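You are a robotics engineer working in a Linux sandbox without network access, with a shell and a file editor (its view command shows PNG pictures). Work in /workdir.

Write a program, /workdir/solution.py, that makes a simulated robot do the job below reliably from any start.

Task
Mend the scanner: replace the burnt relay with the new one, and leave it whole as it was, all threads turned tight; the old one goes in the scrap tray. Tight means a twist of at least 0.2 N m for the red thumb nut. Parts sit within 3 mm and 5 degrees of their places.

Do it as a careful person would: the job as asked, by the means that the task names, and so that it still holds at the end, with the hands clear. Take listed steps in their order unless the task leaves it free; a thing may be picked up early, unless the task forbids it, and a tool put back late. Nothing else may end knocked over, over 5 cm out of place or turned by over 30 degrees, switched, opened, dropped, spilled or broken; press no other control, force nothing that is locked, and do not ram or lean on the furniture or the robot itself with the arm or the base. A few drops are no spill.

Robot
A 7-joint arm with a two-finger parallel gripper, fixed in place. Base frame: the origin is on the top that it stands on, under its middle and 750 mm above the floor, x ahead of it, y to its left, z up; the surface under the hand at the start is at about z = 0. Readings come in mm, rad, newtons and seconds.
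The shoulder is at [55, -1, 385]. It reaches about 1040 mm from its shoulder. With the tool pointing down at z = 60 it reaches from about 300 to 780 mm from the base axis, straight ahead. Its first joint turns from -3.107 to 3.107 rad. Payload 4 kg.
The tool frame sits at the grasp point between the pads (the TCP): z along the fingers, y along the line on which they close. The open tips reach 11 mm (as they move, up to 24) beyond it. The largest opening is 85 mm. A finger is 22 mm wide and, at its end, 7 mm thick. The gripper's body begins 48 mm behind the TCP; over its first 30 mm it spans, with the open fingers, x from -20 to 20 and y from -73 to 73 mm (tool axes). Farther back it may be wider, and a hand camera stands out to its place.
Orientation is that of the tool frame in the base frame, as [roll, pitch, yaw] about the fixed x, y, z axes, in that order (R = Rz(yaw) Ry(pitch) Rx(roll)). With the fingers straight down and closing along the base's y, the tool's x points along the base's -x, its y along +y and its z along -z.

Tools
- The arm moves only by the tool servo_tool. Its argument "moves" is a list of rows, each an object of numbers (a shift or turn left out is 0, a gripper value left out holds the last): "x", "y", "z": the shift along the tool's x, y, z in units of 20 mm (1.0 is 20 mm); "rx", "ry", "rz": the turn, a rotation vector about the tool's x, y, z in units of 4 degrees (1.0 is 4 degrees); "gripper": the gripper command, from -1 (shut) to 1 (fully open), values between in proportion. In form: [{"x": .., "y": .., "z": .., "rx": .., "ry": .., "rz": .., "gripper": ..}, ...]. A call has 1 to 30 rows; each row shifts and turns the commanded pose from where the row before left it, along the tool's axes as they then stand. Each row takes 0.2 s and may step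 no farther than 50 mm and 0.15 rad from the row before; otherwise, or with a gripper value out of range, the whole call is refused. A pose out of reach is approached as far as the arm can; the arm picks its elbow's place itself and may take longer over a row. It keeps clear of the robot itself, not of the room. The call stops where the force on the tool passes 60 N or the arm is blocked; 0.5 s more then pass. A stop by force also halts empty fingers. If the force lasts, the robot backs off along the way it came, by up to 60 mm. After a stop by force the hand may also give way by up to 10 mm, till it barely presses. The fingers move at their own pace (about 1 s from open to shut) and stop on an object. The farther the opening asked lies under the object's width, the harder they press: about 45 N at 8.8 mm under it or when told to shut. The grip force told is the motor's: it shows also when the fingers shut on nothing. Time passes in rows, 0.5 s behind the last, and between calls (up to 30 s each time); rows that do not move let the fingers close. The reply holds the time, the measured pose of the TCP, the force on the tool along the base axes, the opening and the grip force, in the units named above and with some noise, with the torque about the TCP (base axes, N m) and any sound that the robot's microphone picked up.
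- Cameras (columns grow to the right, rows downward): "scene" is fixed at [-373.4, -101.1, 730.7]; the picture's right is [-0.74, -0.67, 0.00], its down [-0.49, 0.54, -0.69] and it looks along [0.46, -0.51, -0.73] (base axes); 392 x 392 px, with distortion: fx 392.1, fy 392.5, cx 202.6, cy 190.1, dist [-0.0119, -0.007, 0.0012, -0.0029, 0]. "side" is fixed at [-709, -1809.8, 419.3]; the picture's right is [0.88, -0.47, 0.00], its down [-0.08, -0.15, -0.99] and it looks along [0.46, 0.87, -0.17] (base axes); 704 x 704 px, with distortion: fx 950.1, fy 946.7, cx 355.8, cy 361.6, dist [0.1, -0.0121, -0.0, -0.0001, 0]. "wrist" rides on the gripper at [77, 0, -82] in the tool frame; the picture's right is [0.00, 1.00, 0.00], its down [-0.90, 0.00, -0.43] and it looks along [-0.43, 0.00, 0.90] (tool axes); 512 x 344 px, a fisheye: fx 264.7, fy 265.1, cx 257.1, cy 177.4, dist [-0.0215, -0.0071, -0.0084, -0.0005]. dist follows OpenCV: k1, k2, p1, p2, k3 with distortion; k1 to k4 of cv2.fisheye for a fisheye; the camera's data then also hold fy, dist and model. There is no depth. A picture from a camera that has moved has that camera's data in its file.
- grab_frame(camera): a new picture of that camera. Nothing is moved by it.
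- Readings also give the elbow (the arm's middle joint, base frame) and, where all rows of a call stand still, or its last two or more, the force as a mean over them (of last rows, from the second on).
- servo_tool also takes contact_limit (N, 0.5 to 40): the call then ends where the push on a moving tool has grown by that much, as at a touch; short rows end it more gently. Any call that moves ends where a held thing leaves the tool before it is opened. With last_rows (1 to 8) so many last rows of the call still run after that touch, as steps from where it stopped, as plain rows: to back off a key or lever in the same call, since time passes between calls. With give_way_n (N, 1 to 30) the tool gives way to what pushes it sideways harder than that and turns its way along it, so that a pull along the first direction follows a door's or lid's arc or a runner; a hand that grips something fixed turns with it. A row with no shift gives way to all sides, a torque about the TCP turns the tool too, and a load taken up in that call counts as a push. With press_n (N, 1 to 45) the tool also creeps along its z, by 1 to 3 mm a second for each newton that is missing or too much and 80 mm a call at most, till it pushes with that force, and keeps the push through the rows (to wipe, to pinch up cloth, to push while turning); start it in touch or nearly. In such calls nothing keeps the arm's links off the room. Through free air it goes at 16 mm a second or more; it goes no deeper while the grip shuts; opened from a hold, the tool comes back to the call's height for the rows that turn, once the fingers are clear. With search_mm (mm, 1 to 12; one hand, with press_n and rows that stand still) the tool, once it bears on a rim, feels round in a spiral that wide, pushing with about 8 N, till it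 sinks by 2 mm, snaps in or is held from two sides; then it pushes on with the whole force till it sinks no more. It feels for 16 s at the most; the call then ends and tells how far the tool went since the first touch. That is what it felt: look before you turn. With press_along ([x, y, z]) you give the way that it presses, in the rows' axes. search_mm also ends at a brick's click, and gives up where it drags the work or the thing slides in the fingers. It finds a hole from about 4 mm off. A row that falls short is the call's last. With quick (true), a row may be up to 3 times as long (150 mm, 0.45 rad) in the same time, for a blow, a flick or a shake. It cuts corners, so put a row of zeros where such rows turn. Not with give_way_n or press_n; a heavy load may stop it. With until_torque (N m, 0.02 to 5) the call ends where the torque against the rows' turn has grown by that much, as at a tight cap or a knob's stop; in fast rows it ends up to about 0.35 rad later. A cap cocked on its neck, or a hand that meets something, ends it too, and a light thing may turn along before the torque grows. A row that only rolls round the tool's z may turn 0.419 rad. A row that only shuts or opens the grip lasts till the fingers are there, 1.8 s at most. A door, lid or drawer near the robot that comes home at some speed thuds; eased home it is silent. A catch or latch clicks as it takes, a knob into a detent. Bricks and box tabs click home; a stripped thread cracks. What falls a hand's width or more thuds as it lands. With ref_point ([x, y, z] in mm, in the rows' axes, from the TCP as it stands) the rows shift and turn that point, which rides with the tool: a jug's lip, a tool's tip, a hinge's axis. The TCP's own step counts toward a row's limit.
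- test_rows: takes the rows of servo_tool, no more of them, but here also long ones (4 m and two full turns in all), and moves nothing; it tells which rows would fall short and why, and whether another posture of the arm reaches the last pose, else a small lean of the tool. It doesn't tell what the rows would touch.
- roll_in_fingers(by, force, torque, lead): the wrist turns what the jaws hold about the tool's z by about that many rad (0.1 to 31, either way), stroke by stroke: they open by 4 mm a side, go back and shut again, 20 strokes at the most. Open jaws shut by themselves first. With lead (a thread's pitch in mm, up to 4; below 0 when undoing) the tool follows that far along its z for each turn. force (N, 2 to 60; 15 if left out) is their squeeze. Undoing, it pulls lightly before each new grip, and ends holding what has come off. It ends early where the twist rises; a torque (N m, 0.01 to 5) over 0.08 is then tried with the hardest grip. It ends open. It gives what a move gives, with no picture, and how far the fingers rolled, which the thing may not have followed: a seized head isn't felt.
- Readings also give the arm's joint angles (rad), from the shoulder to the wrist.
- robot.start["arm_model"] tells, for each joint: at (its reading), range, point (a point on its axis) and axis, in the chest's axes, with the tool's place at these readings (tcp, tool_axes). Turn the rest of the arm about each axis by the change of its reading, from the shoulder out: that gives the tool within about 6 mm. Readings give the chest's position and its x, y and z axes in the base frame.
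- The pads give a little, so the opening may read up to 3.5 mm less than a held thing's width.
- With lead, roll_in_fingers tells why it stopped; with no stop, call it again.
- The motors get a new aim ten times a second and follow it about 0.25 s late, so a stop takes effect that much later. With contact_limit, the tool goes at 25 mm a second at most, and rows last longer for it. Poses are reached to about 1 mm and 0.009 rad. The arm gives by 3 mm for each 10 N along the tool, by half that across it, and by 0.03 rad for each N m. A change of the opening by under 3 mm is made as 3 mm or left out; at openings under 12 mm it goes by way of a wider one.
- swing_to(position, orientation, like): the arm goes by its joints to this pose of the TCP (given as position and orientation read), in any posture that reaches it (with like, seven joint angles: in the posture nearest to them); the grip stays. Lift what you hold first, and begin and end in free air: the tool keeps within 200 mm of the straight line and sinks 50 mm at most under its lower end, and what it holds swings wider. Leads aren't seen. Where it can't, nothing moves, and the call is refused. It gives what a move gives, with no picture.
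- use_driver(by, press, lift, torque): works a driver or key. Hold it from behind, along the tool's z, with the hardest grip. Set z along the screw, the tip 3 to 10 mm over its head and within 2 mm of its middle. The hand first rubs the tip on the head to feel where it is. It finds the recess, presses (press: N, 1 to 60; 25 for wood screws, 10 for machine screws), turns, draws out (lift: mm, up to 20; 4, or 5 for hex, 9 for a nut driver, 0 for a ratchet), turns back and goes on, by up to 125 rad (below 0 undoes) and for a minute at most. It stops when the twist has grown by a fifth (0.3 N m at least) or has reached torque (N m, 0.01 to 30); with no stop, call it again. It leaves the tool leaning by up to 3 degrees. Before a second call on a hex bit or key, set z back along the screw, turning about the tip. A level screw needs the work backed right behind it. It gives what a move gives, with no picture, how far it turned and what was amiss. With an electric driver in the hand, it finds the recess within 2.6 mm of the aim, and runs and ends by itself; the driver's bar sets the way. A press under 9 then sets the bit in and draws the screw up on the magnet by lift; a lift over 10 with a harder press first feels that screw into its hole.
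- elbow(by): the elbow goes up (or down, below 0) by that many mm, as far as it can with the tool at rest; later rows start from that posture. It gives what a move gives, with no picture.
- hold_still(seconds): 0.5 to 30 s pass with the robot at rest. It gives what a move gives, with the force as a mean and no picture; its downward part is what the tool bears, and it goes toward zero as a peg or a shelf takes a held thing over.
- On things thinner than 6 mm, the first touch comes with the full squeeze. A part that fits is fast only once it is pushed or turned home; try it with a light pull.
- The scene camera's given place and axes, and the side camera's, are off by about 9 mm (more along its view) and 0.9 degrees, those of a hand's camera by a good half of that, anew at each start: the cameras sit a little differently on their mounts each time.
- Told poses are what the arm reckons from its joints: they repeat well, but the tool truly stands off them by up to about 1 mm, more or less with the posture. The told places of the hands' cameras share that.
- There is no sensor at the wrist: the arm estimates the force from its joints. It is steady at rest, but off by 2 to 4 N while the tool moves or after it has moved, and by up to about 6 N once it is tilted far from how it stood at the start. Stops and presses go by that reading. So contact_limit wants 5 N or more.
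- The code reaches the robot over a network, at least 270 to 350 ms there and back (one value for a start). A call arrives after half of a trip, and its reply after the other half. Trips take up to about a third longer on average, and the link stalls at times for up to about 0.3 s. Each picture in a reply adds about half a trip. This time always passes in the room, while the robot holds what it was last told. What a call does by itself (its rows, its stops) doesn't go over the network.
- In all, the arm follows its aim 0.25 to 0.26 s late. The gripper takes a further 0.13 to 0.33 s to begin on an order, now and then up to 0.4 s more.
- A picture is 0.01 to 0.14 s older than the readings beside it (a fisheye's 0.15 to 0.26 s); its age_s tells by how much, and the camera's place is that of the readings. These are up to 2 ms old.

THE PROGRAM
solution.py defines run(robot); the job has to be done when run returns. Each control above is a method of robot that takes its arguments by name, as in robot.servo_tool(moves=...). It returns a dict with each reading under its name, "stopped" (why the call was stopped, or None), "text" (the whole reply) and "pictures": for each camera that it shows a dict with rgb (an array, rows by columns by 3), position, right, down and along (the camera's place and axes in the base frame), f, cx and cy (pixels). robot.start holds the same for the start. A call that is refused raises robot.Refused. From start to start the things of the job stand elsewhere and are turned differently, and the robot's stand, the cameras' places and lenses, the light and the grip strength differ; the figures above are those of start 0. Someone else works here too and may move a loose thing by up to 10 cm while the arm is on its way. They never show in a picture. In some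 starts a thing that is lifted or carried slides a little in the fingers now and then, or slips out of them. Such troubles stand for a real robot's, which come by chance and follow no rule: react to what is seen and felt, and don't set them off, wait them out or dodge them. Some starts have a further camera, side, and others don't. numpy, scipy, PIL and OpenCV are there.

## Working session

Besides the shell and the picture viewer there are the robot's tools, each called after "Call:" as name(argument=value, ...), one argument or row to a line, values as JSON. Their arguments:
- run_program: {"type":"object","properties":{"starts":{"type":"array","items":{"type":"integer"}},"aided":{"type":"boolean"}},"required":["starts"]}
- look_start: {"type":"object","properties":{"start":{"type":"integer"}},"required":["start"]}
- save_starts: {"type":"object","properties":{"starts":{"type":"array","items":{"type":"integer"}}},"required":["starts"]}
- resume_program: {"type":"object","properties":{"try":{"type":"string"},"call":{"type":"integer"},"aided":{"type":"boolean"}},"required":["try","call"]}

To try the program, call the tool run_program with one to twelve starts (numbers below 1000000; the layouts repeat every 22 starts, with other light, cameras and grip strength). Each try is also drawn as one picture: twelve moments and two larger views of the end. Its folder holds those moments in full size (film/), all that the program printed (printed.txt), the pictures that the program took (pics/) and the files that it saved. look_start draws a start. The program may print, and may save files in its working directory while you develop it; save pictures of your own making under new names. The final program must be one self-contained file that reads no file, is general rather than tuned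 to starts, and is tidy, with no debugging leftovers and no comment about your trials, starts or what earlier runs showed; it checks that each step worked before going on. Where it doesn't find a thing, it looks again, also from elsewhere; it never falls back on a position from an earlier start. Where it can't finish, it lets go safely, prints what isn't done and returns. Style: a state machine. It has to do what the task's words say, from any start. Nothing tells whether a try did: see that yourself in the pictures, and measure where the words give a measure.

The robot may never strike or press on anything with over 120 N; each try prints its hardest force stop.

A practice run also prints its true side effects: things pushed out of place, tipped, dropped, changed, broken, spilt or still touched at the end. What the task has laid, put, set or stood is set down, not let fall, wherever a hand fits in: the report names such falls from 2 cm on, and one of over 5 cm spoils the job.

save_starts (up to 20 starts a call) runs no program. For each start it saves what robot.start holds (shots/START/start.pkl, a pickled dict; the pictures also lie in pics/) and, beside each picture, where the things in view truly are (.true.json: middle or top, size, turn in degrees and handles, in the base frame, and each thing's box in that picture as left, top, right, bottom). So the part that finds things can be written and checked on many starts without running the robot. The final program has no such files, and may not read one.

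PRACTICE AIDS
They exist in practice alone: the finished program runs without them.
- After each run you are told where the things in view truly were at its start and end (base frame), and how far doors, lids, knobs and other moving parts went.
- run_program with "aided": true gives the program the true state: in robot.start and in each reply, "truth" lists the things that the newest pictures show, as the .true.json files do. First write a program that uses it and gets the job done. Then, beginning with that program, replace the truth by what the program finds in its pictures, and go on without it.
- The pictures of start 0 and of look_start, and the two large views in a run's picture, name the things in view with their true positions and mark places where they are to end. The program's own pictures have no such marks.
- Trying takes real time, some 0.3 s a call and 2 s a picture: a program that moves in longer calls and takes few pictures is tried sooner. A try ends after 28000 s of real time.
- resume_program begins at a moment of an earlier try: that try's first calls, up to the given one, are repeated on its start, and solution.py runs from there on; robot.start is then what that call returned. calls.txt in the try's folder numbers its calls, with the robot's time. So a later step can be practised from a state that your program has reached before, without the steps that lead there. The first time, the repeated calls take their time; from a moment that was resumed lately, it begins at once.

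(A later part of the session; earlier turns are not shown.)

```bash
cd /workdir && cat src/60_arm.py src/70_plan.py
```

```text
# ---------------------------------------------------------------- moving

SHOULDER = ARM_AXIS + 385 * UP
UPPER_ARM, FOREARM, WRIST = 421.0, 314.0, 310.0
NEAREST_WRIST = 243.0
TWIST_LIMIT = 160.0
SLACK = 14.0    # how much wider than a part the fingers open for it


class Trouble(Exception):
    """A step did not work."""


def polar(tool):
    """A tool pose as azimuth, radius, height, the wrist's twist, and its swing about x and y."""
    axis = np.cross(-UP, tool[:3, 2])
    size = np.linalg.norm(axis)
    swing = axis / max(size, 1e-9) * np.arctan2(size, -tool[2, 2])
    around, heading = azimuth(tool[:3, 3]), bearing(turn(-swing) @ tool[:3, 0])
    return np.array([around, radius(tool[:3, 3]), tool[2, 3], wrap(heading - around), swing[0], swing[1]])


def from_polar(around, out, height, twisted, swing_x=0.0, swing_y=0.0):
    return pose(ARM_AXIS + unit(around) * out + UP * height, turn([swing_x, swing_y, 0]) @ down(around + twisted))


def twist(tool):
    return polar(tool)[3]


def lean(tool):
    return angle_between(tool[:3, 2], -UP)


def way_out(tool):
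    """The steepest way up that runs along the pads."""
    way = UP - tool[2, 1] * tool[:3, 1]
    return way / np.linalg.norm(way)


def backed(tool, distance):
    return shifted(tool, way_out(tool) * distance)


def strain(tool):
    """How far a pose lies beyond the arm's reach or the wrist's bend; below 0 it can be taken."""
    wrist = apply(tool, -UP * WRIST) - SHOULDER
    span = np.linalg.norm(wrist)
    cosine = (FOREARM ** 2 + span ** 2 - UPPER_ARM ** 2) / (2 * FOREARM * span)
    pitch = np.arcsin(wrist[2] / span) - np.arccos(np.clip(cosine, -1, 1))
    bend = angle_between(unit(bearing(wrist)) * np.cos(pitch) + UP * np.sin(pitch), tool[:3, 2])
    return max(244 - span, span - 716, bend - 112)


def off_the_base(tool, pivot):
    """The pose, leant about a point so far beyond the TCP if the elbow could not bend that close in."""
    short = max(0.0, NEAREST_WRIST - radius(tool[:3, 3]))
    point = pose(apply(tool, UP * pivot))
    return point @ pose(axes=turn(unit(azimuth(tool[:3, 3]) + 90) * short / WRIST)) @ inverse(point) @ tool


def difference(start, end):
    """The shift and the turn vector from one pose to another, in the axes of the first."""
    step = inverse(start) @ end
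    return step[:3, 3], turn_vector(step[:3, :3])


def rows_along(path):
    steps = (difference(start, end) for start, end in zip(path, path[1:]))
    return [dict(zip(('x', 'y', 'z', 'rx', 'ry', 'rz'), map(float, [*shift / 20, *np.degrees(vector) / 4])))
            for shift, vector in steps]


def grip_row(opening):
    return {'gripper': float(np.clip(opening / 42.5 - 1, -1, 1))}


def line(start, end, step):
    shift, vector = difference(start, end)
    count = int(max(np.linalg.norm(shift) / step, np.linalg.norm(vector) / 0.1)) + 1
    return [start @ pose(shift * share, turn(vector * share)) for share in np.linspace(0, 1, count + 1)]


def sweep(corners, pace=1.0):
    """Poses through corners given in polar terms, slowing down at each."""
    path = [from_polar(*corners[0])]
    for start, end in zip(corners, corners[1:]):
        change = np.abs(end - start)
        length = np.linalg.norm([np.radians(change[0]) * max(start[1], end[1]), change[1], change[2]])
        angle = np.radians(abs(end[0] + end[3] - start[0] - start[3])) + np.linalg.norm(change[4:])
        strides = max(length / 42, angle / 0.14) / pace
        if strides > 0.01:
            count = int(strides + 2.9)
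            paces = np.minimum(np.minimum(np.arange(count), np.arange(count)[::-1]) * 0.35 + 0.35, 1)
            path += [from_polar(*(start + (end - start) * share)) for share in np.cumsum(paces) / paces.sum()]
    return path


@functools.cache
def hand_balls(opening):
    """Balls (x, y, z, radius) that fill the hand, in the tool frame."""
    half, tip = opening / 2, finger_reach(opening)
    balls = [(0, 0, -72, 24), (0, 0, -105, 42), (0, 0, -145, 42), (0, 0, -190, 46), (0, 0, -245, 48),
             (0, 0, -WRIST, 60), (85, 0, -103, 22), (60, 0, -120, 20), (-40, 0, -112, 25)]
    for side in (-1, 1):
        balls += [(x, side * (half + 3.5), tip - back, 3.5) for x in (-8, 0, 8) for back in (3, 13, 23, 33)]
        balls += [(0, side * (43 + half / 4), z, 20) for z in (-68, -90)]
        balls += [(0, side * (half + 15), tip - 49, 15), (68, side * 25, -160, 25)]
    return np.array(balls, float)


class Room:
    """What the hand has to keep clear of."""

    def __init__(self, things):
        solids = solids_of(things).solids
        self.normals = np.vstack([normals for normals, _ in solids])
        self.offsets = np.concatenate([offsets for _, offsets in solids])
        self.firsts = np.cumsum([0] + [len(offsets) for _, offsets in solids[:-1]])

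    def gaps(self, tool, balls):
        """Each ball's distance to the nearest thing, and to the bench."""
        points = apply(tool, balls[:, :3])
        distances = np.maximum.reduceat(points @ self.normals.T - self.offsets, self.firsts, axis=1).min(1)
        return distances - balls[:, 3], points[:, 2] - balls[:, 3]

    def clearance(self, path, balls):
        return min(np.min(self.gaps(tool, balls)) for tool in path)

    def admits(self, tool, opening, margin=8.0):
        """Whether the hand can come down to a pose; the fingers may pass closer than the rest."""
        if abs(twist(tool)) > TWIST_LIMIT or max(strain(tool), strain(shifted(tool, 70 * UP))) > 0:
            return False
        balls = hand_balls(opening)
        finger = balls[:, 3] < 5
        for rise in (0, 15, 30, 60, 100, 160):
            to_things, to_bench = self.gaps(shifted(backed(tool, min(rise, 50)), max(rise - 50, 0) * UP), balls)
            if (to_things < np.where(finger, margin / 4, margin)).any() or (to_bench[~finger] < margin).any():
                return False
        return True


class Arm:
    """The robot's controls; every move is reckoned from the measured pose."""

    def __init__(self, robot):
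        self.robot = robot
        self.mount = np.zeros(6)
        self.load, self.pinch = None, 0.0
        self._note(robot.start)

    def _note(self, reply):
        self.reply, self.opening = reply, reply['opening']
        self.tool = pose(reply['position'], Rotation.from_euler('xyz', reply['orientation']).as_matrix())
        if self.load:
            self.load.place = self.tool @ self.load.in_hand
            if self.opening < self.pinch - 5 or 'left the tool' in (reply['stopped'] or ''):
                part, self.load = self.load, None
                part.where = LOST
                raise Trouble(f'the {part.name} slipped out of the fingers')

    @property
    def height(self):
        return self.tool[2, 3]

    @property
    def wound_up(self):
        """Whether the wrist has flipped over or the elbow has swung far aside."""
        joints = self.reply['joint angles']
        return joints[5] < 0 or abs(joints[2]) > 1.4

    def view(self, picture):
        return View(picture, self.tool, self.opening, self.mount)

    def look(self):
        return self.view(self.robot.grab_frame(camera='wrist')['pictures']['wrist'])

    def run(self, rows, **options):
        """Run rows; tells whether something stopped them."""
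        for first in range(0, len(rows), 30):
            self._note(self.robot.servo_tool(moves=rows[first:first + 30], **options))
            if self.reply['stopped']:
                return True
        return False

    def follow(self, path):
        if self.run(rows_along(path)):
            raise Trouble(f"the arm was stopped: {self.reply['stopped']}")

    def can_follow(self, path):
        path = path[:-1:len(path) // 29 + 1] + path[-1:]
        try:
            return 'fall short' not in self.robot.test_rows(moves=rows_along(path))['text']
        except self.robot.Refused:
            return False

    def balls(self):
        balls = hand_balls(self.opening)
        if self.load:
            points = apply(self.load.in_hand, self.load.shape.balls[:, :3])
            balls = np.vstack([balls, np.pad(points, ((0, 0), (0, 1)))])
        return balls

    def route(self, start, end, room, balls):
        """The lowest clear way up, round and down to a pose, or None."""
        first, last = polar(start), polar(end)
        if start is self.tool and abs(first[3]) > 150:
            first[3] -= 360 * round((first[3] - np.degrees(self.reply['joint angles'][6])) / 360)
        if apart(start, end) < 6 and np.linalg.norm(difference(start, end)[1]) < 0.06:
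            return sweep([first, last])
        needed = min(12.0, room.clearance([shifted(end, UP * 60)], balls) - 1)
        bearable = max(0.0, strain(start) + 3)
        for height in max(first[2], last[2]) + np.array([0, 15, 30, 50, 75, 100, 130, 170, 220, 280]):
            over = [np.array([*corner[:2], height, *corner[3:]]) for corner in (first, last)]
            midway = (over[0] + over[1]) / 2 * [1, 0, 1, 0, 0, 0] + [0, 450, 0, 0, 0, 0]
            for corners in (over, [over[0], midway, over[1]]):
                across = sweep(corners, 0.33)
                if max(map(strain, across)) < bearable and room.clearance(across, balls) >= needed:
                    return sweep([first, *corners, last])
        return None

    def travel(self, target, room):
        path = self.route(self.tool, target, room, self.balls())
        if path is None:
            raise Trouble('no clear way')
        if len(path) > 1:
            self.follow(path)
        if np.linalg.norm(difference(self.tool, target)[0]) > 12:
            raise Trouble('the arm fell short of its aim')

    def swing(self, target):
        """Go by the joints to a pose, with the elbow up and the wrist bent the usual way."""
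        angles = Rotation.from_matrix(target[:3, :3]).as_euler('xyz')
        posture = [float(np.radians(azimuth(target[:3, 3]))), 0.5, 0.0, 1.6, 0.0, 1.1, 0.0]
        self._note(self.robot.swing_to(position=target[:3, 3].tolist(), orientation=angles.tolist(), like=posture))

    def steer(self, target, within=0.35):
        """Close the last gap to a pose in free air."""
        for _ in range(4):
            shift, vector = difference(self.tool, target)
            if np.linalg.norm(shift[:2]) < within and abs(shift[2]) < 1 and np.linalg.norm(vector) < within / 70:
                break
            self.follow(line(self.tool, target, 10))

    def feel(self, target, limit=6.0, step=5.0):
        """Go straight to a pose until something is touched; tells whether it was."""
        return self.run(rows_along(line(self.tool, target, step)), contact_limit=limit)

    def lower(self, target, limit=6.0, beyond=0.0, step=5.0):
        """Go down to a pose, or a little beyond to find what bears there; gives the height left over."""
        for _ in range(4):
            before = self.height
            touched = self.feel(shifted(target, -UP * beyond), limit, step)
            if not touched or self.height < target[2, 3] + 1.5 or self.height > before - 1.5:
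                break
        return self.height - target[2, 3]

    def draw_up(self, height, limit, step=5.0):
        """Lift straight to a height unless something holds back; tells whether it got there."""
        for _ in range(4):
            before = self.height
            if not self.feel(at_height(self.tool, height), limit, step):
                return True
            if self.height < before + 1.5:
                break
        return False

    def wiggle_in(self, force, reach):
        self.run([{}] * 3, press_n=force, search_mm=reach)

    def press(self, force):
        """Push along the tool; tells whether something snapped in."""
        self.run([{}] * 8, press_n=force)
        return 'snap' in self.reply['text']

    def open(self, opening):
        self.load = None
        if abs(self.opening - opening) > 3:
            self.run([grip_row(opening)])

    def take(self, part, width):
        """Shut the fingers on a part and make sure that they hold something of its width."""
        self.run([grip_row(0)])
        if not -4.5 < self.opening - width < 3:
            found = self.opening
            self.open(width + SLACK)
            raise Trouble(f'the fingers shut to {found:.0f} mm on the {part.name}')
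        part.where, part.in_hand = HELD, inverse(self.tool) @ part.place
        self.load, self.pinch = part, self.opening

    def roll(self, degrees, rise=0.0):
        """Rows that turn the tool about its axis, anticlockwise from above, while it rises."""
        count = int(abs(degrees) / 23.9) + 1
        return [{'rz': float(-degrees / count / 4), 'z': float(-rise / count / 20)}] * count

    def twist_tight(self, torque):
        """Turn what is between the fingers clockwise; tells whether its twist rose to the torque."""
        self._note(self.robot.roll_in_fingers(by=2.0, force=20, torque=torque, lead=1.0))
        return 'rose to the torque' in self.reply['text']


# ---------------------------------------------------------------- grasps and spots

MOST_LEAN = 62.0

# The tool's pose in a part's own frame, the part's width there, and the opening with which the fingers come and go.
Grasp = collections.namedtuple('Grasp', 'tool width opening')


def finger_tips(opening):
    corners = rectangle(22, opening + 14)
    return np.column_stack([corners, np.full(4, finger_reach(opening))])


def lowest_tip(tool, opening):
    return apply(tool, finger_tips(opening))[:, 2].min()


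def upright_grasps(part):
    """The grasps with the fingers straight down on an upright part."""
    return [Grasp(pose(UP * part.height, down(spin)), part.width, part.width + SLACK) for spin in part.kind.spins]


def pinches(part, place, slack=SLACK):
    """The grasps that take a part however it lies, with the finger tips a little over what it lies on."""
    bottom = apply(place, part.shape.corners)[:, 2].min()
    for hold, side, degrees in itertools.product(part.kind.holds, (1, -1), range(-60, 61, 15)):
        across = side * place[:3, :3] @ hold.axis
        if abs(across[2]) > np.sin(np.radians(MOST_LEAN)):
            continue
        along = np.cross(UP, across) / np.linalg.norm(across[:2])
        axes = np.column_stack([along, across, np.cross(along, across)]) @ turn([0, np.radians(degrees), 0])
        tool = pose(apply(place, hold.middle) - (finger_reach(hold.width) - hold.depth) * axes[:, 2], axes)
        tips = min(lowest_tip(tool, opening) for opening in (hold.width, hold.width + slack)) - bottom
        for rise in {max(0, floor - tips) for floor in ((2, 5, 8.5) if abs(degrees) <= 30 else (2,))}:
            if rise < hold.depth + 5 and lean(tool) < MOST_LEAN:
                yield Grasp(inverse(place) @ backed(tool, rise), hold.width, hold.width + slack)


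def releases(part, grasp, rung):
    """The poses over a spot in which a grasp can let a part go so that it rests on a rung, each with its cost."""
    for tilted, spin in itertools.product(rung, part.kind.spins):
        place = tilted @ flat(0, 0, spin)
        tool = place @ grasp.tool
        if lean(tool) < MOST_LEAN:
            bulk = hand_balls(grasp.opening)[hand_balls(grasp.opening)[:, 3] > 5]
            drop = max(0, 1 - lowest_tip(tool, grasp.width), 9 - (apply(tool, bulk[:, :3])[:, 2] - bulk[:, 3]).min())
            if drop < 10:
                tilt = angle_between(tilted[2, :3], rung[0][2, :3])
                yield lean(tool) + 0.3 * tilt + 3 * drop, shifted(place, UP * drop)


def awkwardness(part, place, grasp):
    """Leaning, shallow, wide, tight and off-centre grasps are the worse ones."""
    tips = apply(grasp.tool, UP * finger_reach(grasp.width))
    return (0.6 * lean(place @ grasp.tool) + (place @ grasp.tool)[2, 3] + 0.5 * abs(tips[0] - part.shape.middle[0])
            + 0.5 * grasp.width + 5 * (grasp.width + SLACK - grasp.opening))


def transfers(part, place, grasps, rungs):
    """Pairs of a grasp and a release that bring a part from a pose to one of the rungs, the best first."""
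    found = [(cost + awkwardness(part, place, grasp), grasp, release)
             for grasp in grasps for rung in rungs for cost, release in releases(part, grasp, rung)]
    return [(grasp, release) for _, grasp, release in sorted(found, key=lambda transfer: transfer[0])]


def lay_out(bench, parts, things, near, margin):
    """Spots on the bench for all these parts and the hand that sets them down, or None."""
    if not parts:
        return []
    part, room, tried = parts[0], Room(things), np.zeros((0, 3))
    grasp = inverse(part.in_hand) if part.where == HELD else upright_grasps(part)[0].tool
    outline = np.vstack([part.shape.corners, apply(grasp, finger_tips(part.width + SLACK))])
    spots = bench.spots(outline, things, margin)
    twists = wrap(spots[:, 2] + bearing(grasp[:, 0]) - bearing((spots - ARM_AXIS).T))
    costs = np.linalg.norm(spots[:, :2] - near[:2], axis=1) + 0.5 * np.abs(radius(spots) - 450) + 0.5 * np.abs(twists)
    dead_ends = 0
    for spot in spots[np.argsort(costs)]:
        if ((np.linalg.norm(tried[:, :2] - spot[:2], axis=1) < 30) & (np.abs(wrap(tried[:, 2] - spot[2])) < 20)).any():
            continue
        tried = np.vstack([tried, spot])
        if room.admits(flat(*spot) @ grasp, part.width + SLACK, 12):
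            laid = Thing(part.name, part.shape, flat(*spot))
            others = lay_out(bench, parts[1:], things + [laid], near, margin)
            if others is not None:
                return [laid] + others
            dead_ends += 1
            if dead_ends > 3 * len(parts):
                break
    return None


def moves(bench, part, grasps, things, reserved):
    """Ways to get a part upright, the best first: a grasp, and the pose in which the part is let go.

    Where no grasp sets it upright at once, it is laid where the next one takes it up the ladder.
    """
    room, rungs = Room(things), part.kind.ladder
    for rank, others in [(0, things + reserved)] + [(rank, things) for rank in range(len(rungs))]:
        rung, later, onward = rungs[rank], Room(others), upright_grasps(part)
        if rank:
            onward = [grasp for grasp, _ in transfers(part, rung[0], pinches(part, rung[0]), rungs[:rank])]

        def leads_on(spot):
            tools = ((spot @ rung[0] @ grasp.tool, grasp.opening) for grasp in onward[:6])
            return any(abs(twist(tool)) < 100 and later.admits(tool, opening, 10) for tool, opening in tools)

        for grasp, release in transfers(part, part.place, grasps, [rung])[:16]:
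            put = release @ grasp.tool
            outline = np.vstack([apply(place, part.shape.corners) for place in (release, rung[0])]) * [1, 1, 0]
            spots = bench.spots(outline, others, 14, stride=6)
            twists = wrap(spots[:, 2] + bearing(put[:, 1]) + 90 - bearing((spots - ARM_AXIS).T))
            costs = (np.abs(radius(spots) - 500) + 0.3 * np.linalg.norm(spots[:, :2] - part.middle[:2], axis=1)
                     + np.abs(twists - twist(part.place @ grasp.tool) / 2))
            likeliest = (flat(*spot) for spot in spots[np.argsort(costs)][:2500])
            good = (spot for spot in likeliest if room.admits(spot @ put, grasp.opening) and leads_on(spot))
            yield from ((grasp, spot @ release) for spot in itertools.islice(good, 0, 20, 5))
```

```bash
cd /workdir && sed -n 1,340p src/80_job.py
```

```text
# ---------------------------------------------------------------- the job

SURE = 0.55         # share of a shape's borders that a picture has to confirm
THREAD = 6.0        # turns, and mm, from the start of a post's thread to the nut's seat
TIGHT = 0.4         # N m
MOST_STEPS = 220


class Job:
    """A state machine: each state is a method that does one step, checks it and returns the next."""

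    def __init__(self, robot):
        self.robot, self.arm = robot, Arm(robot)
        self.stand, self.wall = Thing('stand', STAND, np.eye(4)), Thing('wall', WALL)
        self.scanner, self.leaflet = Thing('scanner', CHASSIS), Thing('leaflet', LEAFLET)
        self.tray, self.holder = Thing('scrap tray', TRAY), Thing('relay holder', HOLDER)
        self.nuts = [Part(f'{name} thumb nut', NUT, NUT_KIND, flat(x, 0, 0, NUT_SEAT))
                     for name, x in zip(('first', 'second'), POSTS)]
        self.plates = [Part('shield plate', SHIELD, SHIELD_KIND, flat(0, 0, 0, 91)),
                       Part('driver board', DRIVER, DRIVER_KIND, flat(0, 0, 0, 71)),
                       Part('hold-down bar', BAR, BAR_KIND, flat(0, 0, 0, 55))]
        self.relays = [Part('relay', BURNT_RELAY, RELAY_KIND, flat(x, 0, 0, SOCKET_FLOOR)) for x in SOCKETS]
        self.new = Part('new relay', GOOD_RELAY, RELAY_KIND, None)
        self.parts = self.plates + self.nuts + self.relays + [self.new]
        self.burnt = self.bench = self.part = None
        self.high_views, self.low_views, self.regrip = [], [], False
        self.tight = set(self.nuts)
        self.troubles = collections.Counter()

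    def run(self):
        state, steps = self.find_scanner, 0
        while state:
            steps += 1
            if steps == MOST_STEPS:
                state = self.give_up
            try:
                state = state()
            except (Trouble, ValueError, self.robot.Refused) as trouble:
                state = self.after_trouble(state, trouble)

    # What is known

    def things(self, *without):
        things = [self.stand, self.wall, self.scanner, self.leaflet, self.tray, self.holder]
        things += [part for part in self.parts if part.where != LOST]
        return [thing for thing in things if thing.place is not None and thing not in without]

    def room(self, *without):
        return Room(self.things(self.arm.load, *without))

    def fitted(self):
        return [part for part in self.parts if part.where == FITTED]

    def opening_up(self):
        return self.burnt is None or self.burnt.where == FITTED

    def to_come_off(self):
        return [part for part in self.plates + self.nuts if part.where == FITTED and self.opening_up()]

    def put_scanner(self, place):
        self.scanner.place = place
        for part in self.fitted():
            part.place = place @ part.seat

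    def scanner_shape(self, whole):
        """The scanner as it now is; unless whole, only the edges that have no play count."""
        shape = Shape().add(CHASSIS)
        for part in self.fitted():
            shape.add(part.shape, part.seat, part.shape is GOOD_RELAY or (whole and part.kind is not RELAY_KIND))
        return shape

    def spots_for(self, parts, *without):
        for margin in (16, 9, 4):
            laid = lay_out(self.bench, parts, self.things(self.arm.load, *without), self.scanner.middle, margin)
            if laid is not None:
                return laid
        raise Trouble('no room on the bench')

    # Looking

    def travel(self, tool, *without):
        self.arm.travel(tool, self.room(*without))

    def look_from(self, point, height, twisted, degrees=0.0):
        """A view from over a point, or from the nearest pose that is clear."""
        room, around = self.room(), azimuth(point)
        for rise, share, out in itertools.product((0, 30, 60, 100, 150), (1, 0.5), (670, 620)):
            spot = ARM_AXIS + unit(around) * np.clip(radius(point), 290, out) + UP * (height + rise)
            tool = pose(spot, down(around + twisted * share, degrees))
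            if strain(tool) < 0 and room.clearance([tool], self.arm.balls()) > 15:
                self.arm.travel(tool, room)
                return self.arm.look()
        raise Trouble('no clear place to look from')

    def overview(self, around, attempt):
        """Two views from high up that take in the bench; each attempt is from somewhere else."""
        aside = (0, 1, -1)[attempt % 3]
        return [self.look_from(ARM_AXIS + unit(around + 9 * aside) * out, 335, 30 * aside, 15) for out in (560, 330)]

    def spot(self, thing, views, centre, span, close=False):
        """Look for a thing in some views; tells whether it was found."""
        others = self.things(thing)
        views, room = [view.behind(others) for view in views], Room(others)

        def allowed(place):
            if thing is self.leaflet:
                return apply(inverse(place), self.scanner.middle)[1] < -50
            before_leaflet = -apply(inverse(self.leaflet.place), apply(place, thing.shape.middle))[1]
            return 0 < before_leaflet < 450 and room.clearance([place], thing.shape.balls) > -6

        if close and thing.askew:
            place, quality = locate(views, thing.shape, tumbles(thing.shape), centre, span, allowed, 10, 10, 112, thing.place)
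        else:
            place, quality = locate(views, thing.shape, thing.rests, centre, span, allowed, hunch=thing.place)
        if quality < (SURE if close else SURE - 0.1):
            return False
        if thing.shape is NUT:
            place = place @ flat(0, 0, bearing(place[2]) + 90)
        elif thing is not self.leaflet:
            place = facing_like(place, thing.place)
        thing.place = place
        if thing.askew and thing.bottom < 3.5:
            thing.place = shifted(place, -UP * thing.bottom)
        return True

    def look_closely(self, thing, point):
        """Measure a thing near a point from two sides or, if it may be askew, from four; tells whether it is there."""
        height = 170 if thing.where == LOST else thing.top + 90
        if thing.askew:
            twists = np.copysign(1, twist(self.arm.tool)) * np.array([135, 45, -45, -135])
            views = [self.look_from(point + 60 * unit(azimuth(point) + twisted), height, twisted) for twisted in twists]
        else:
            first = np.copysign(50, twist(self.arm.tool))
            views = [self.look_from(point, height, twisted) for twisted in (first, -first)]
        return self.spot(thing, views, point, 130, close=True)

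    def find(self, thing):
        """Bring a loose thing's place up to date, looking ever more widely."""
        if thing.place is not None and self.look_closely(thing, thing.middle):
            return
        around = azimuth(self.scanner.middle)
        for attempt, along in enumerate((0, -90, 90)):
            spotted = self.spot(thing, self.overview(around, attempt), ARM_AXIS + unit(around) * 500, 400)
            if spotted and self.look_closely(thing, thing.middle):
                return
            if thing.where == LOST and self.look_closely(thing, apply(self.scanner.place, along * ALONG)):
                return
        raise Trouble(f'the {thing.name} is nowhere to be seen')

    def scanner_views(self):
        """Views of the scanner from above or, with a plate in the way, from beside it."""
        place, middle = self.scanner.place, self.scanner.middle
        along = wrap(bearing(place[:, 0]) - azimuth(middle), 180)
        if self.arm.load in self.plates:
            side = np.sign(apply(inverse(place), self.arm.tool[:3, 3])[1]) * 130 * place[:3, 1]
            points = [middle + side, middle - side]
            stations = [(point, wrap(bearing(place[:, 0]) - azimuth(point), 180)) for point in points]
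        else:
            stations = [(middle, along), (middle, along - np.copysign(90, along))]
        for point, twisted in stations:
            yield self.look_from(point, 170, twisted)

    def measure_scanner(self, count=1):
        """Make sure where the scanner stands, from at least so many views; gives the views."""
        views, before = [], self.scanner.place
        for view in self.scanner_views():
            views.append(view.behind(self.things(self.scanner, *self.fitted())))
            place, quality = fit(views, self.scanner_shape(False), before, [3, 3, 0, 0, 0, 2])
            moved = np.linalg.norm(apply(place, CHASSIS.corners) - apply(before, CHASSIS.corners), axis=1).max()
            if len(views) >= count and quality > SURE and moved < 1.5:
                if not self.arm.load:
                    self.put_scanner(place)
                return views
        if quality < SURE:
            place, quality = locate(views, self.scanner_shape(True), UPRIGHT, before[:3, 3], 160)
            if quality < SURE - 0.1:
                raise Trouble('the scanner is not where it was')
        self.put_scanner(facing_like(place, before))
        return views

    def height_over_seat(self, part, views):
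        """How far a part stands over its seat, by the pictures; None if they don't show it there."""
        views = [view.behind([other for other in self.fitted() if other is not part]) for view in views]
        slack = 0.0 if part in self.nuts else 0.5
        fits = [fit(views, part.shape, shifted(self.scanner.place @ part.seat, UP * rise), [slack, slack, 3, 0, 0, slack])
                for rise in (0, 3, 6)]
        place, quality = max(fits, key=lambda found: found[1])
        return place[2, 3] - part.seat[2, 3] if quality > SURE - 0.1 else None

    def measure_in_hand(self):
        """See how the held part sits in the fingers now; tells whether the picture shows it."""
        arm, part = self.arm, self.arm.load
        view, tool, spin = arm.look(), arm.tool, 0 if part in self.nuts else 0.5
        place, quality = fit([view], part.shape, part.place, [1, 0.5, 0, 0.3, 0.5, spin], tool[:3, :3])
        if quality < SURE + 0.1 or np.linalg.norm(apply(place, part.shape.middle) - part.middle) > 1.5:
            starts = (tool @ pose((slide, 0, sink), turn([0, np.radians(tip), 0])) @ part.in_hand
                      for slide, sink, tip in itertools.product(range(-16, 17, 4), (-4, 0, 4, 8), (-14, -7, 0, 7, 14)))
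            slid, better = max((fit([view], part.shape, start, [4, 0.5, 3, 0.5, 5, spin], tool[:3, :3])
                                for start in starts), key=lambda found: found[1])
            if better > max(quality + 0.03, SURE + 0.05):
                place, quality = slid, better
        if quality > SURE - 0.15:
            part.in_hand, part.place = inverse(tool) @ place, place
        return quality > SURE - 0.15

    def make_sure_of(self, thing):
        """One more look from where the hand is: the thing must not have been moved meanwhile."""
        fitted = self.fitted() if thing is self.scanner else []
        shape = self.scanner_shape(True) if fitted else thing.shape
        view = self.arm.look().behind(self.things(thing, *fitted))
        place, quality = fit([view], shape, thing.place, [2, 2, 0, 0, 0, 1])
        if quality < SURE - 0.2 or apart(place, thing.place) > 4:
            raise Trouble(f'the {thing.name} is no longer where it was')

    # Handling

    def tool_for(self, place):
        return off_the_base(place @ inverse(self.arm.load.in_hand), self.arm.load.height)

    def reach_for(self, part, tool, opening):
        """Bring the open fingers down round a part, feeling the way."""
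        arm = self.arm
        self.travel(backed(tool, 50))
        arm.open(opening)
        self.make_sure_of(self.scanner if part.where == FITTED else part)
        if arm.lower(backed(tool, 4)) > 3:
            raise Trouble(f'the fingers did not get down round the {part.name}')
        arm.steer(tool, 0.7)
        if part.where == LOOSE and part is not self.burnt:
            self.make_sure_of(part)

    def pick_up(self, part, grasp):
        """Take a loose part and lift it clear of what it lay on."""
        arm = self.arm
        self.reach_for(part, part.place @ grasp.tool, grasp.opening)
        arm.take(part, grasp.width)
        on_scanner = part.top > 35 and apart(part.place, self.scanner.place) < 200
        if not arm.draw_up(arm.height + (POST_TOP + 8 - part.bottom if on_scanner else 15), 15):
            self.let_go(LOST)
            raise Trouble(f'the {part.name} is caught on something')

    def straight_grasps(self, part):
        """The grasps from straight above that the hand has room for, if a part stands upright on the bench."""
        if part.place[2, 2] < 0.99 or part.bottom > 1:
            return []
        room = self.room(part)
        return [grasp for grasp in upright_grasps(part) if room.admits(part.place @ grasp.tool, grasp.opening)]

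    def plan_move(self, part, grasps):
        """The best grasp and release on a part's way to upright that the arm can follow."""
        arm, room, reserved = self.arm, self.room(part), self.spots_for(self.to_come_off(), part)
        for grasp, goal in itertools.islice(moves(self.bench, part, grasps, self.things(part), reserved), 80):
            take, put, balls = part.place @ grasp.tool, goal @ grasp.tool, hand_balls(grasp.opening)
            ways = [[arm.tool]] if arm.load else [arm.route(arm.tool, backed(take, 50), room, balls), [take]]
            ways += [arm.route(shifted(take, UP * 45), shifted(put, UP * 45), room, balls), [put]]
            if None not in ways and arm.can_follow(sum(ways, [])):
                return grasp, goal
        raise Trouble(f'no way to set the {part.name} upright')

    def set_down(self, place, borne=True):
        """Carry the held part to a pose and lower it; tells whether it got there and, if it should be, is borne."""
        arm = self.arm
        self.travel(shifted(self.tool_for(place), UP * 45))
        doubt = 4 if arm.load is not self.burnt and self.measure_in_hand() else 9
        return -doubt - 3 < arm.lower(self.tool_for(place), 5, beyond=(doubt + 5) * borne) < doubt

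    def let_go(self, where):
        arm, part = self.arm, self.arm.load
        opening = arm.pinch + SLACK + 1
        dip = -lowest_tip(arm.tool, opening)
        if dip > 1:
            arm.follow(line(arm.tool, shifted(arm.tool, UP * dip), 10))
        arm.open(opening)
        part.where = where

    def leave_on_bench(self, place):
        arm, part = self.arm, self.arm.load
        laid = Thing(part.name, part.shape, place)
        if not self.set_down(place, laid.bottom < 1):
            self.bench.rule_out(laid)
            raise Trouble(f'the {part.name} is not borne at the height of the bench')
        self.let_go(LOOSE)
        part.place = pose((*part.place[:2, 3], place[2, 3]), place[:3, :3])
        arm.follow(line(arm.tool, backed(arm.tool, 45), 20))

    def stroke_range(self, nut):
        """The wrist's twists between which the hand and the arm are clear over a nut."""
        room = self.room(self.scanner, *self.fitted())
        runs = itertools.groupby(range(-130, 131, 10),
                                 lambda twisted: room.admits(self.over_nut(nut, twisted, 0), nut.width + SLACK, 10))
        twists = max((list(run) for clear, run in runs if clear), key=len, default=[])
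        spare = sum(self.troubles[state, nut] for state in ('unscrew', 'screw_down'))
        twists = twists[spare:len(twists) - spare]
        while len(twists) > 3:
            low, high = twists[0], twists[-1]
            stroke = [self.over_nut(nut, twisted, 0) for twisted in ((low + high) / 2, low, (low + high) / 2, high)]
            if self.arm.can_follow([self.arm.tool] + stroke):
                return low, high
            twists = twists[1:-1]
        raise Trouble(f'no room to turn the {nut.name}')

    def over_nut(self, nut, twisted, rise):
        seat = (self.scanner.place @ nut.seat)[:3, 3]
        return off_the_base(from_polar(azimuth(seat), radius(seat), seat[2] + nut.height + rise, twisted), 15)

    def stroke(self, nut, degrees, rise, **options):
        """Pinch a nut and turn it; tells whether the turn was stopped."""
        stopped = self.arm.run([grip_row(nut.width - 10)] + self.arm.roll(degrees, rise), **options)
        if abs(self.arm.opening - nut.width) > 4:
            raise Trouble(f'the fingers missed the {nut.name}')
        return stopped

    def turn_back(self, nut, twisted, rise):
        arm = self.arm
        arm.run([grip_row(nut.width + SLACK)] + arm.roll(twisted - twist(arm.tool)))
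        arm.steer(self.over_nut(nut, twisted, rise), 0.7)

    # States

    def find_scanner(self):
        """Find the scanner, first in the fixed cameras, and learn on it how the hand's camera sits."""
        arm, shape, attempt = self.arm, self.scanner_shape(True), self.troubles['find_scanner', None]
        cameras = sorted(self.robot.start['pictures'], key=lambda camera: camera != 'scene')
        camera = cameras[attempt % len(cameras)]
        picture = self.robot.grab_frame(camera=camera)['pictures'][camera]
        hint, quality = locate([arm.view(picture) if camera == 'wrist' else View(picture)], shape, UPRIGHT,
                               ARM_AXIS, 600, lambda place: 200 < radius(place[:3, 3]) < 750)
        if quality < 0.3:
            raise Trouble(f'the {camera} camera does not show the scanner')
        self.high_views = self.overview(azimuth(hint[:3, 3]), attempt)
        levels = [flat(0, 0, 0, z) for z in (-14, 0, 14)]
        place, quality = locate(self.high_views[1:], shape, levels, hint[:3, 3], 150, rise=10, hunch=hint)
        if quality < 0.35:
            raise Trouble('the hand camera does not show the scanner')
        # The scanner stands on the bench, so its seeming height is an error of the camera's place.
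        mount = np.append(-place[2, 3] * self.high_views[1].told[2, :3], np.zeros(3))
        place = at_height(place, 0)
        self.put_scanner(place)
        self.low_views = [self.look_from(place[:3, 3], 180, twisted) for twisted in (-135, -45, 45, 135)]
        for views in (self.low_views, self.low_views + self.high_views):
```

```bash
cd /workdir && sed -n 340,700p src/80_job.py
```

```text
        for views in (self.low_views, self.low_views + self.high_views):
            mount, place, quality = fit_mount(views, shape, place, mount)
        if quality < SURE:
            raise Trouble('the views of the scanner disagree')
        arm.mount = mount
        self.put_scanner(place)
        return self.survey

    def survey(self):
        """Find the other things and map the free bench."""
        around, attempt = azimuth(self.scanner.middle), self.troubles['survey', None]
        views = self.overview(around, attempt) if attempt else self.high_views
        middle = ARM_AXIS + unit(around) * 500
        if not self.spot(self.leaflet, views, self.scanner.middle, 450):
            raise Trouble('the leaflet is not to be seen')
        self.wall.place = self.leaflet.place
        for thing in (self.tray, self.holder, self.new):
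            self.spot(thing, views, middle, 400)
        edge = front_edge(views, self.leaflet.place, self.things(self.stand, self.wall))
        self.bench = Bench(views + self.low_views, self.leaflet.place, edge, self.things())
        return self.choose

    def choose(self):
        """Pick the next step from where the parts are."""
        if self.bench is None:
            return self.find_scanner if self.scanner.place is None or not self.arm.mount.any() else self.survey
        if self.arm.load:
            self.part = self.arm.load
            if self.part is self.burnt:
                return self.scrap
            return self.lay_down if self.part.askew else self.park if self.opening_up() else self.mount
        if self.arm.wound_up:
            return self.unwind
        for self.part in sorted(self.parts, key=lambda part: part.where != LOST):
            if self.part.where == LOST:
                return self.search
            if self.part.where == LOOSE and self.part.askew:
                return self.set_right
        if self.opening_up():
            for self.part in self.nuts + self.plates:
                if self.part.where == FITTED:
                    return self.unscrew if self.part in self.nuts else self.lift_off
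            self.part = self.burnt
            return self.lift_off if self.burnt else self.tell_burnt
        for self.part in [self.new] + self.plates[::-1] + self.nuts:
            if self.part.where == LOOSE:
                return self.fetch
            if self.part in self.nuts and self.part not in self.tight:
                return self.screw_down
        self.part = None
        return self.inspect

    def unwind(self):
        """Rise into free air and swing the arm back into its usual posture."""
        arm = self.arm
        arm.run(rows_along(line(arm.tool, at_height(arm.tool, max(arm.height, 180)), 30)))
        arm.run(arm.roll(-0.5 * np.degrees(arm.reply['joint angles'][6])))
        arm.run(rows_along(line(arm.tool, at_height(arm.tool, 300), 30)))
        arm.swing(from_polar(azimuth(self.scanner.middle), 430, 340, 0))
        if arm.wound_up:
            raise Trouble('the arm is still wound up')
        return self.choose

    def set_right(self):
        """See whether a part stands upright where it can be taken from above, and take it up if not."""
        part = self.part
        self.find(part)
        if part is not self.burnt and self.straight_grasps(part):
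            part.askew = False
            return self.choose
        room = self.room()
        grasps = [grasp for slack in (SLACK, SLACK / 2) for grasp in pinches(part, part.place, slack)
                  if room.admits(part.place @ grasp.tool, grasp.opening)]
        if not grasps:
            raise Trouble(f'the hand cannot get at the {part.name}')
        if part is self.burnt:
            self.pick_up(part, min(grasps, key=lambda grasp: awkwardness(part, part.place, grasp)))
        else:
            self.pick_up(part, self.plan_move(part, grasps)[0])
        return self.choose

    def lay_down(self):
        """Set the held part on the bench, as nearly upright as its grasp allows."""
        arm, part = self.arm, self.arm.load
        _, goal = self.plan_move(part, [Grasp(inverse(part.in_hand), arm.pinch, arm.pinch + SLACK)])
        self.leave_on_bench(goal)
        return self.choose

    def unscrew(self):
        """Turn a nut until a light pull lifts it off its post."""
        arm, nut = self.arm, self.part
        self.measure_scanner()
        low, high = self.stroke_range(nut)
        self.reach_for(nut, self.over_nut(nut, (low + high) / 2, 0), nut.width + SLACK)
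        self.tight.discard(nut)
        turns, step = 0.0, (high - low) / 360
        while turns < 2 * THREAD:
            self.turn_back(nut, low, min(turns, THREAD))
            if self.stroke(nut, high - low, min(step, max(THREAD - turns, 0))):
                raise Trouble(f'the {nut.name} will not turn')
            turns += step
            if turns > THREAD - 0.5 and arm.draw_up(NUT_SEAT + THREAD + nut.height + 5, 8, step=1.5):
                nut.place = arm.tool @ inverse(upright_grasps(nut)[0].tool)
                arm.take(nut, nut.width)
                arm.draw_up(arm.height + 15, 10)
                return self.choose
        raise Trouble(f'the {nut.name} does not come off')

    def lift_off(self):
        """Lift a plate off the posts, or the burnt relay out of its socket."""
        arm, part = self.arm, self.part
        self.measure_scanner()
        room = self.room(self.scanner, *self.fitted())
        tools = [part.place @ grasp.tool for grasp in upright_grasps(part)]
        tool = min(tools, key=lambda tool: abs(twist(tool)) + 360 * (not room.admits(tool, part.width + SLACK)))
        self.reach_for(part, tool, part.width + SLACK)
        arm.take(part, part.width)
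        clear = part.height + 8 + (POST_TOP if part in self.plates else self.relays[0].seat[2, 3] + 31)
        if not arm.draw_up(clear, 15 if part in self.plates else 25):
            arm.lower(tool)
            self.let_go(FITTED)
            raise Trouble(f'the {part.name} is stuck')
        return self.choose

    def tell_burnt(self):
        """The burnt relay is the one that is not blue."""
        views = self.measure_scanner(2)
        rim = np.column_stack([rectangle(12.5, 22), np.full(4, 31)])
        blues = []
        for relay in self.relays:
            points = apply(relay.place, rim)
            colours = [view.colours(view.project(points)[None])[0][view.shows(points)] for view in views]
            blues.append(np.median(np.vstack(colours) @ BLUE))
        if min(blues) > 0.4 * sorted(blues)[1]:
            raise Trouble('no relay looks burnt')
        self.burnt = self.relays[int(np.argmin(blues))]
        self.burnt.name, self.new.seat = 'burnt relay', self.burnt.seat
        for relay in self.relays:
            relay.shape = BURNT_RELAY if relay is self.burnt else GOOD_RELAY
        return self.choose

    def park(self):
        """Lay the held part on the bench, leaving room for the plates that are still to come off."""
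        part = self.arm.load
        parts = [other for other in self.parts if other is part or other in self.to_come_off()]
        self.leave_on_bench(self.spots_for(parts)[parts.index(part)].place)
        return self.choose

    def scrap(self):
        """Set the burnt relay down in the scrap tray."""
        arm, relay, tray = self.arm, self.burnt, self.tray
        self.find(tray)
        around, out = azimuth(tray.middle), radius(tray.middle)
        for degrees, nearer in itertools.product((0, 15, 30), (0, 12, 24)):
            place = pose(axes=down(around, degrees)) @ relay.in_hand
            place = shifted(place, ARM_AXIS + unit(around) * (out - nearer) - apply(place, relay.shape.middle))
            place = shifted(place, UP * (4 - apply(place, relay.shape.corners)[:, 2].min()))
            if self.room(tray).admits(self.tool_for(place), relay.width + SLACK):
                break
        else:
            raise Trouble('the scrap tray is out of reach')
        if not self.set_down(place):
            raise Trouble("the burnt relay is not borne at the height of the tray's floor")
        self.make_sure_of(tray)
        self.let_go(SCRAPPED)
        arm.follow(line(arm.tool, shifted(arm.tool, UP * 45), 20))
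        return self.choose

    def fetch(self):
        """Pick a part up from the bench to mount it."""
        part = self.part
        grasps = self.straight_grasps(part) if self.look_closely(part, part.middle) else []
        if not grasps:
            part.askew = True
            return self.set_right

        def wrist_turn(grasp):
            seated = abs(twist(self.scanner.place @ part.seat @ grasp.tool))
            return abs(twist(part.place @ grasp.tool)) + 2 * seated * (part in self.plates)

        self.pick_up(part, min(grasps, key=wrist_turn))
        return self.choose

    def mount(self):
        """Put the held part over the posts, or into the socket, and lower it to its seat."""
        arm, part = self.arm, self.arm.load
        is_nut, is_relay = part in self.nuts, part is self.new
        self.measure_scanner()
        room = self.room(self.scanner, *self.fitted())

        def wrist_turn(spin):
            tool = self.tool_for(self.scanner.place @ part.seat @ flat(0, 0, spin))
            kept = 0 if is_nut or is_relay or spin == 0 else 180
            return abs(twist(tool)) + kept + 720 * (not room.admits(tool, part.width + SLACK))

        spin = min(part.kind.spins, key=wrist_turn)
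        seat = self.scanner.place @ part.seat @ flat(0, 0, spin, THREAD if is_nut else 0)
        entry = SOCKET_RIM if is_relay else POST_TOP
        self.travel(self.tool_for(at_height(seat, entry + (35 if is_relay else 20))))
        if not self.measure_in_hand():
            raise Trouble(f'the {part.name} sits oddly in the fingers')
        if arm.lower(self.tool_for(at_height(seat, entry + 8))) > 3:
            raise Trouble(f'the {part.name} met something on its way down')
        arm.steer(self.tool_for(at_height(seat, entry + 5)), 0.6)
        arm.steer(self.tool_for(at_height(seat, entry + 2.5)), 0.3)
        left = arm.lower(self.tool_for(at_height(seat, entry - 5)), step=2.5)
        if is_relay:
            home = arm.press(22)
            if not home:
                arm.wiggle_in(25, 4)
                home = 'snap' in arm.reply['text']
        else:
            if left > 3:
                arm.wiggle_in(7, 3)
            for _ in range(2):
                if arm.lower(at_height(arm.tool, self.tool_for(seat)[2, 3]), beyond=4) < 2:
                    break
                arm.wiggle_in(7, 2)
        self.measure_in_hand()
        if not (is_relay and home) and (abs(part.place[2, 3] - seat[2, 3]) > 2 or apart(part.place, seat) > 2.5):
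            raise Trouble(f'the {part.name} did not go down to its seat')
        self.let_go(FITTED)
        self.put_scanner(self.scanner.place)
        return self.screw_down if is_nut else self.check_seat

    def check_seat(self):
        """See that the part just put in sits at its height."""
        part = self.part
        self.arm.follow(line(self.arm.tool, shifted(self.arm.tool, UP * 30), 15))
        over = self.height_over_seat(part, self.measure_scanner(2))
        if over is None or over > 2:
            part.where = LOST
            raise Trouble(f'the {part.name} is not seen on its seat')
        return self.choose

    def screw_down(self):
        """Run a nut down its thread and tighten it."""
        arm, nut = self.arm, self.part
        at_hand = apart(arm.tool, nut.place) < 5 and arm.height < NUT_SEAT + THREAD + nut.height + 5
        if not at_hand:
            self.measure_scanner()
        low, high = self.stroke_range(nut)
        if not at_hand:
            self.reach_for(nut, self.over_nut(nut, (low + high) / 2, 2.5), nut.width + SLACK)
        turns, step, tight = 0.0, (high - low) / 360, False
        while turns < THREAD + 4 and not tight:
            self.turn_back(nut, high, 2.5)
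            turns += step
            if self.stroke(nut, low - high, -step - 0.5, until_torque=0.3) or turns > THREAD + 2:
                self.turn_back(nut, (low + high) / 2, 1.5)
                tight = arm.twist_tight(TIGHT)
        arm.open(nut.width + SLACK)
        arm.follow(line(arm.tool, shifted(arm.tool, UP * 30), 15))
        over = self.height_over_seat(nut, self.measure_scanner(2))
        if over is None:
            nut.where = LOST
            raise Trouble(f'the {nut.name} is not seen on its post')
        if tight and over > 4.5:
            return self.unscrew
        if not tight or over > 1:
            raise Trouble(f'the {nut.name} is not tight yet')
        self.tight.add(nut)
        return self.choose

    def search(self):
        """Find a part that got away; a nut may have stayed on its post and the burnt relay may lie in the tray."""
        part = self.part
        part.askew = True
        self.find(part)
        part.where = LOOSE
        if part in self.nuts and apart(part.place, self.scanner.place @ part.seat) < 3 and part.bottom > NUT_SEAT - 4:
            part.where, part.askew = FITTED, False
            self.put_scanner(self.scanner.place)
        elif part is self.burnt and self.tray.place is not None and part.bottom < 10:
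            if (np.abs(apply(inverse(self.tray.place), part.middle)[:2]) < 47).all():
                part.where = SCRAPPED
        return self.choose

    def inspect(self):
        """Take a last look at the closed scanner and leave the hand clear above it."""
        views = self.measure_scanner(2)
        for self.part in self.nuts:
            over = self.height_over_seat(self.part, views)
            if over is None or over > 1.5:
                self.tight.discard(self.part)
                raise Trouble(f'the {self.part.name} is not down on the shield plate')
        self.travel(at_height(self.arm.tool, 250))
        print('Done: the new relay is in, the scanner is closed and the burnt relay is in the scrap tray.')
        return None

    def after_trouble(self, state, trouble):
        print(f'{state.__name__}: {trouble}')
        if state in (self.give_up, self.withdraw):
            return self.withdraw if state == self.give_up else self.report
        key = state.__name__, self.part
        self.troubles[key] += 1
        self.regrip = state == self.mount and self.troubles[key] % 2 == 0
        return self.give_up if self.troubles[key] > 5 or self.troubles.total() > 30 else self.back_off

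    def back_off(self):
        """Get clear of whatever went wrong, then go on from what is known."""
        arm = self.arm
        if not arm.load and self.part and arm.opening < self.part.width + SLACK - 3:
            arm.open(self.part.width + SLACK)
        over_scanner = self.scanner.place is not None and apart(arm.tool, self.scanner.place) < 110
        if arm.height < 200:
            arm.draw_up(max(arm.height + 20, 150 * over_scanner), 15)
        return self.park if self.regrip and arm.load else self.choose

    def give_up(self):
        """Lay what is held on a free spot."""
        if self.arm.load:
            self.arm.draw_up(self.arm.height + 40, 15)
            self.park()
        return self.withdraw

    def withdraw(self):
        """Lower whatever is still held until it is borne, let go and lift the hand clear."""
        arm = self.arm
        if arm.load:
            arm.lower(at_height(arm.tool, 10))
            self.let_go(LOOSE)
        arm.open(max(arm.opening, 45))
        arm.draw_up(max(arm.height, 200), 15)
        return self.report

    def report(self):
        undone = [f'the {part.name} is not in the scanner' for part in [self.new] + self.plates + self.nuts
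                  if part.where != FITTED]
        undone += [f'the {nut.name} is not tight' for nut in self.nuts if nut.where == FITTED and nut not in self.tight]
        if self.burnt is None or self.burnt.where != SCRAPPED:
            undone.append('the burnt relay is not in the scrap tray')
        print('Not finished: ' + '; '.join(undone or ['the last check failed']) + '.')
        return None


def run(robot):
    Job(robot).run()
```

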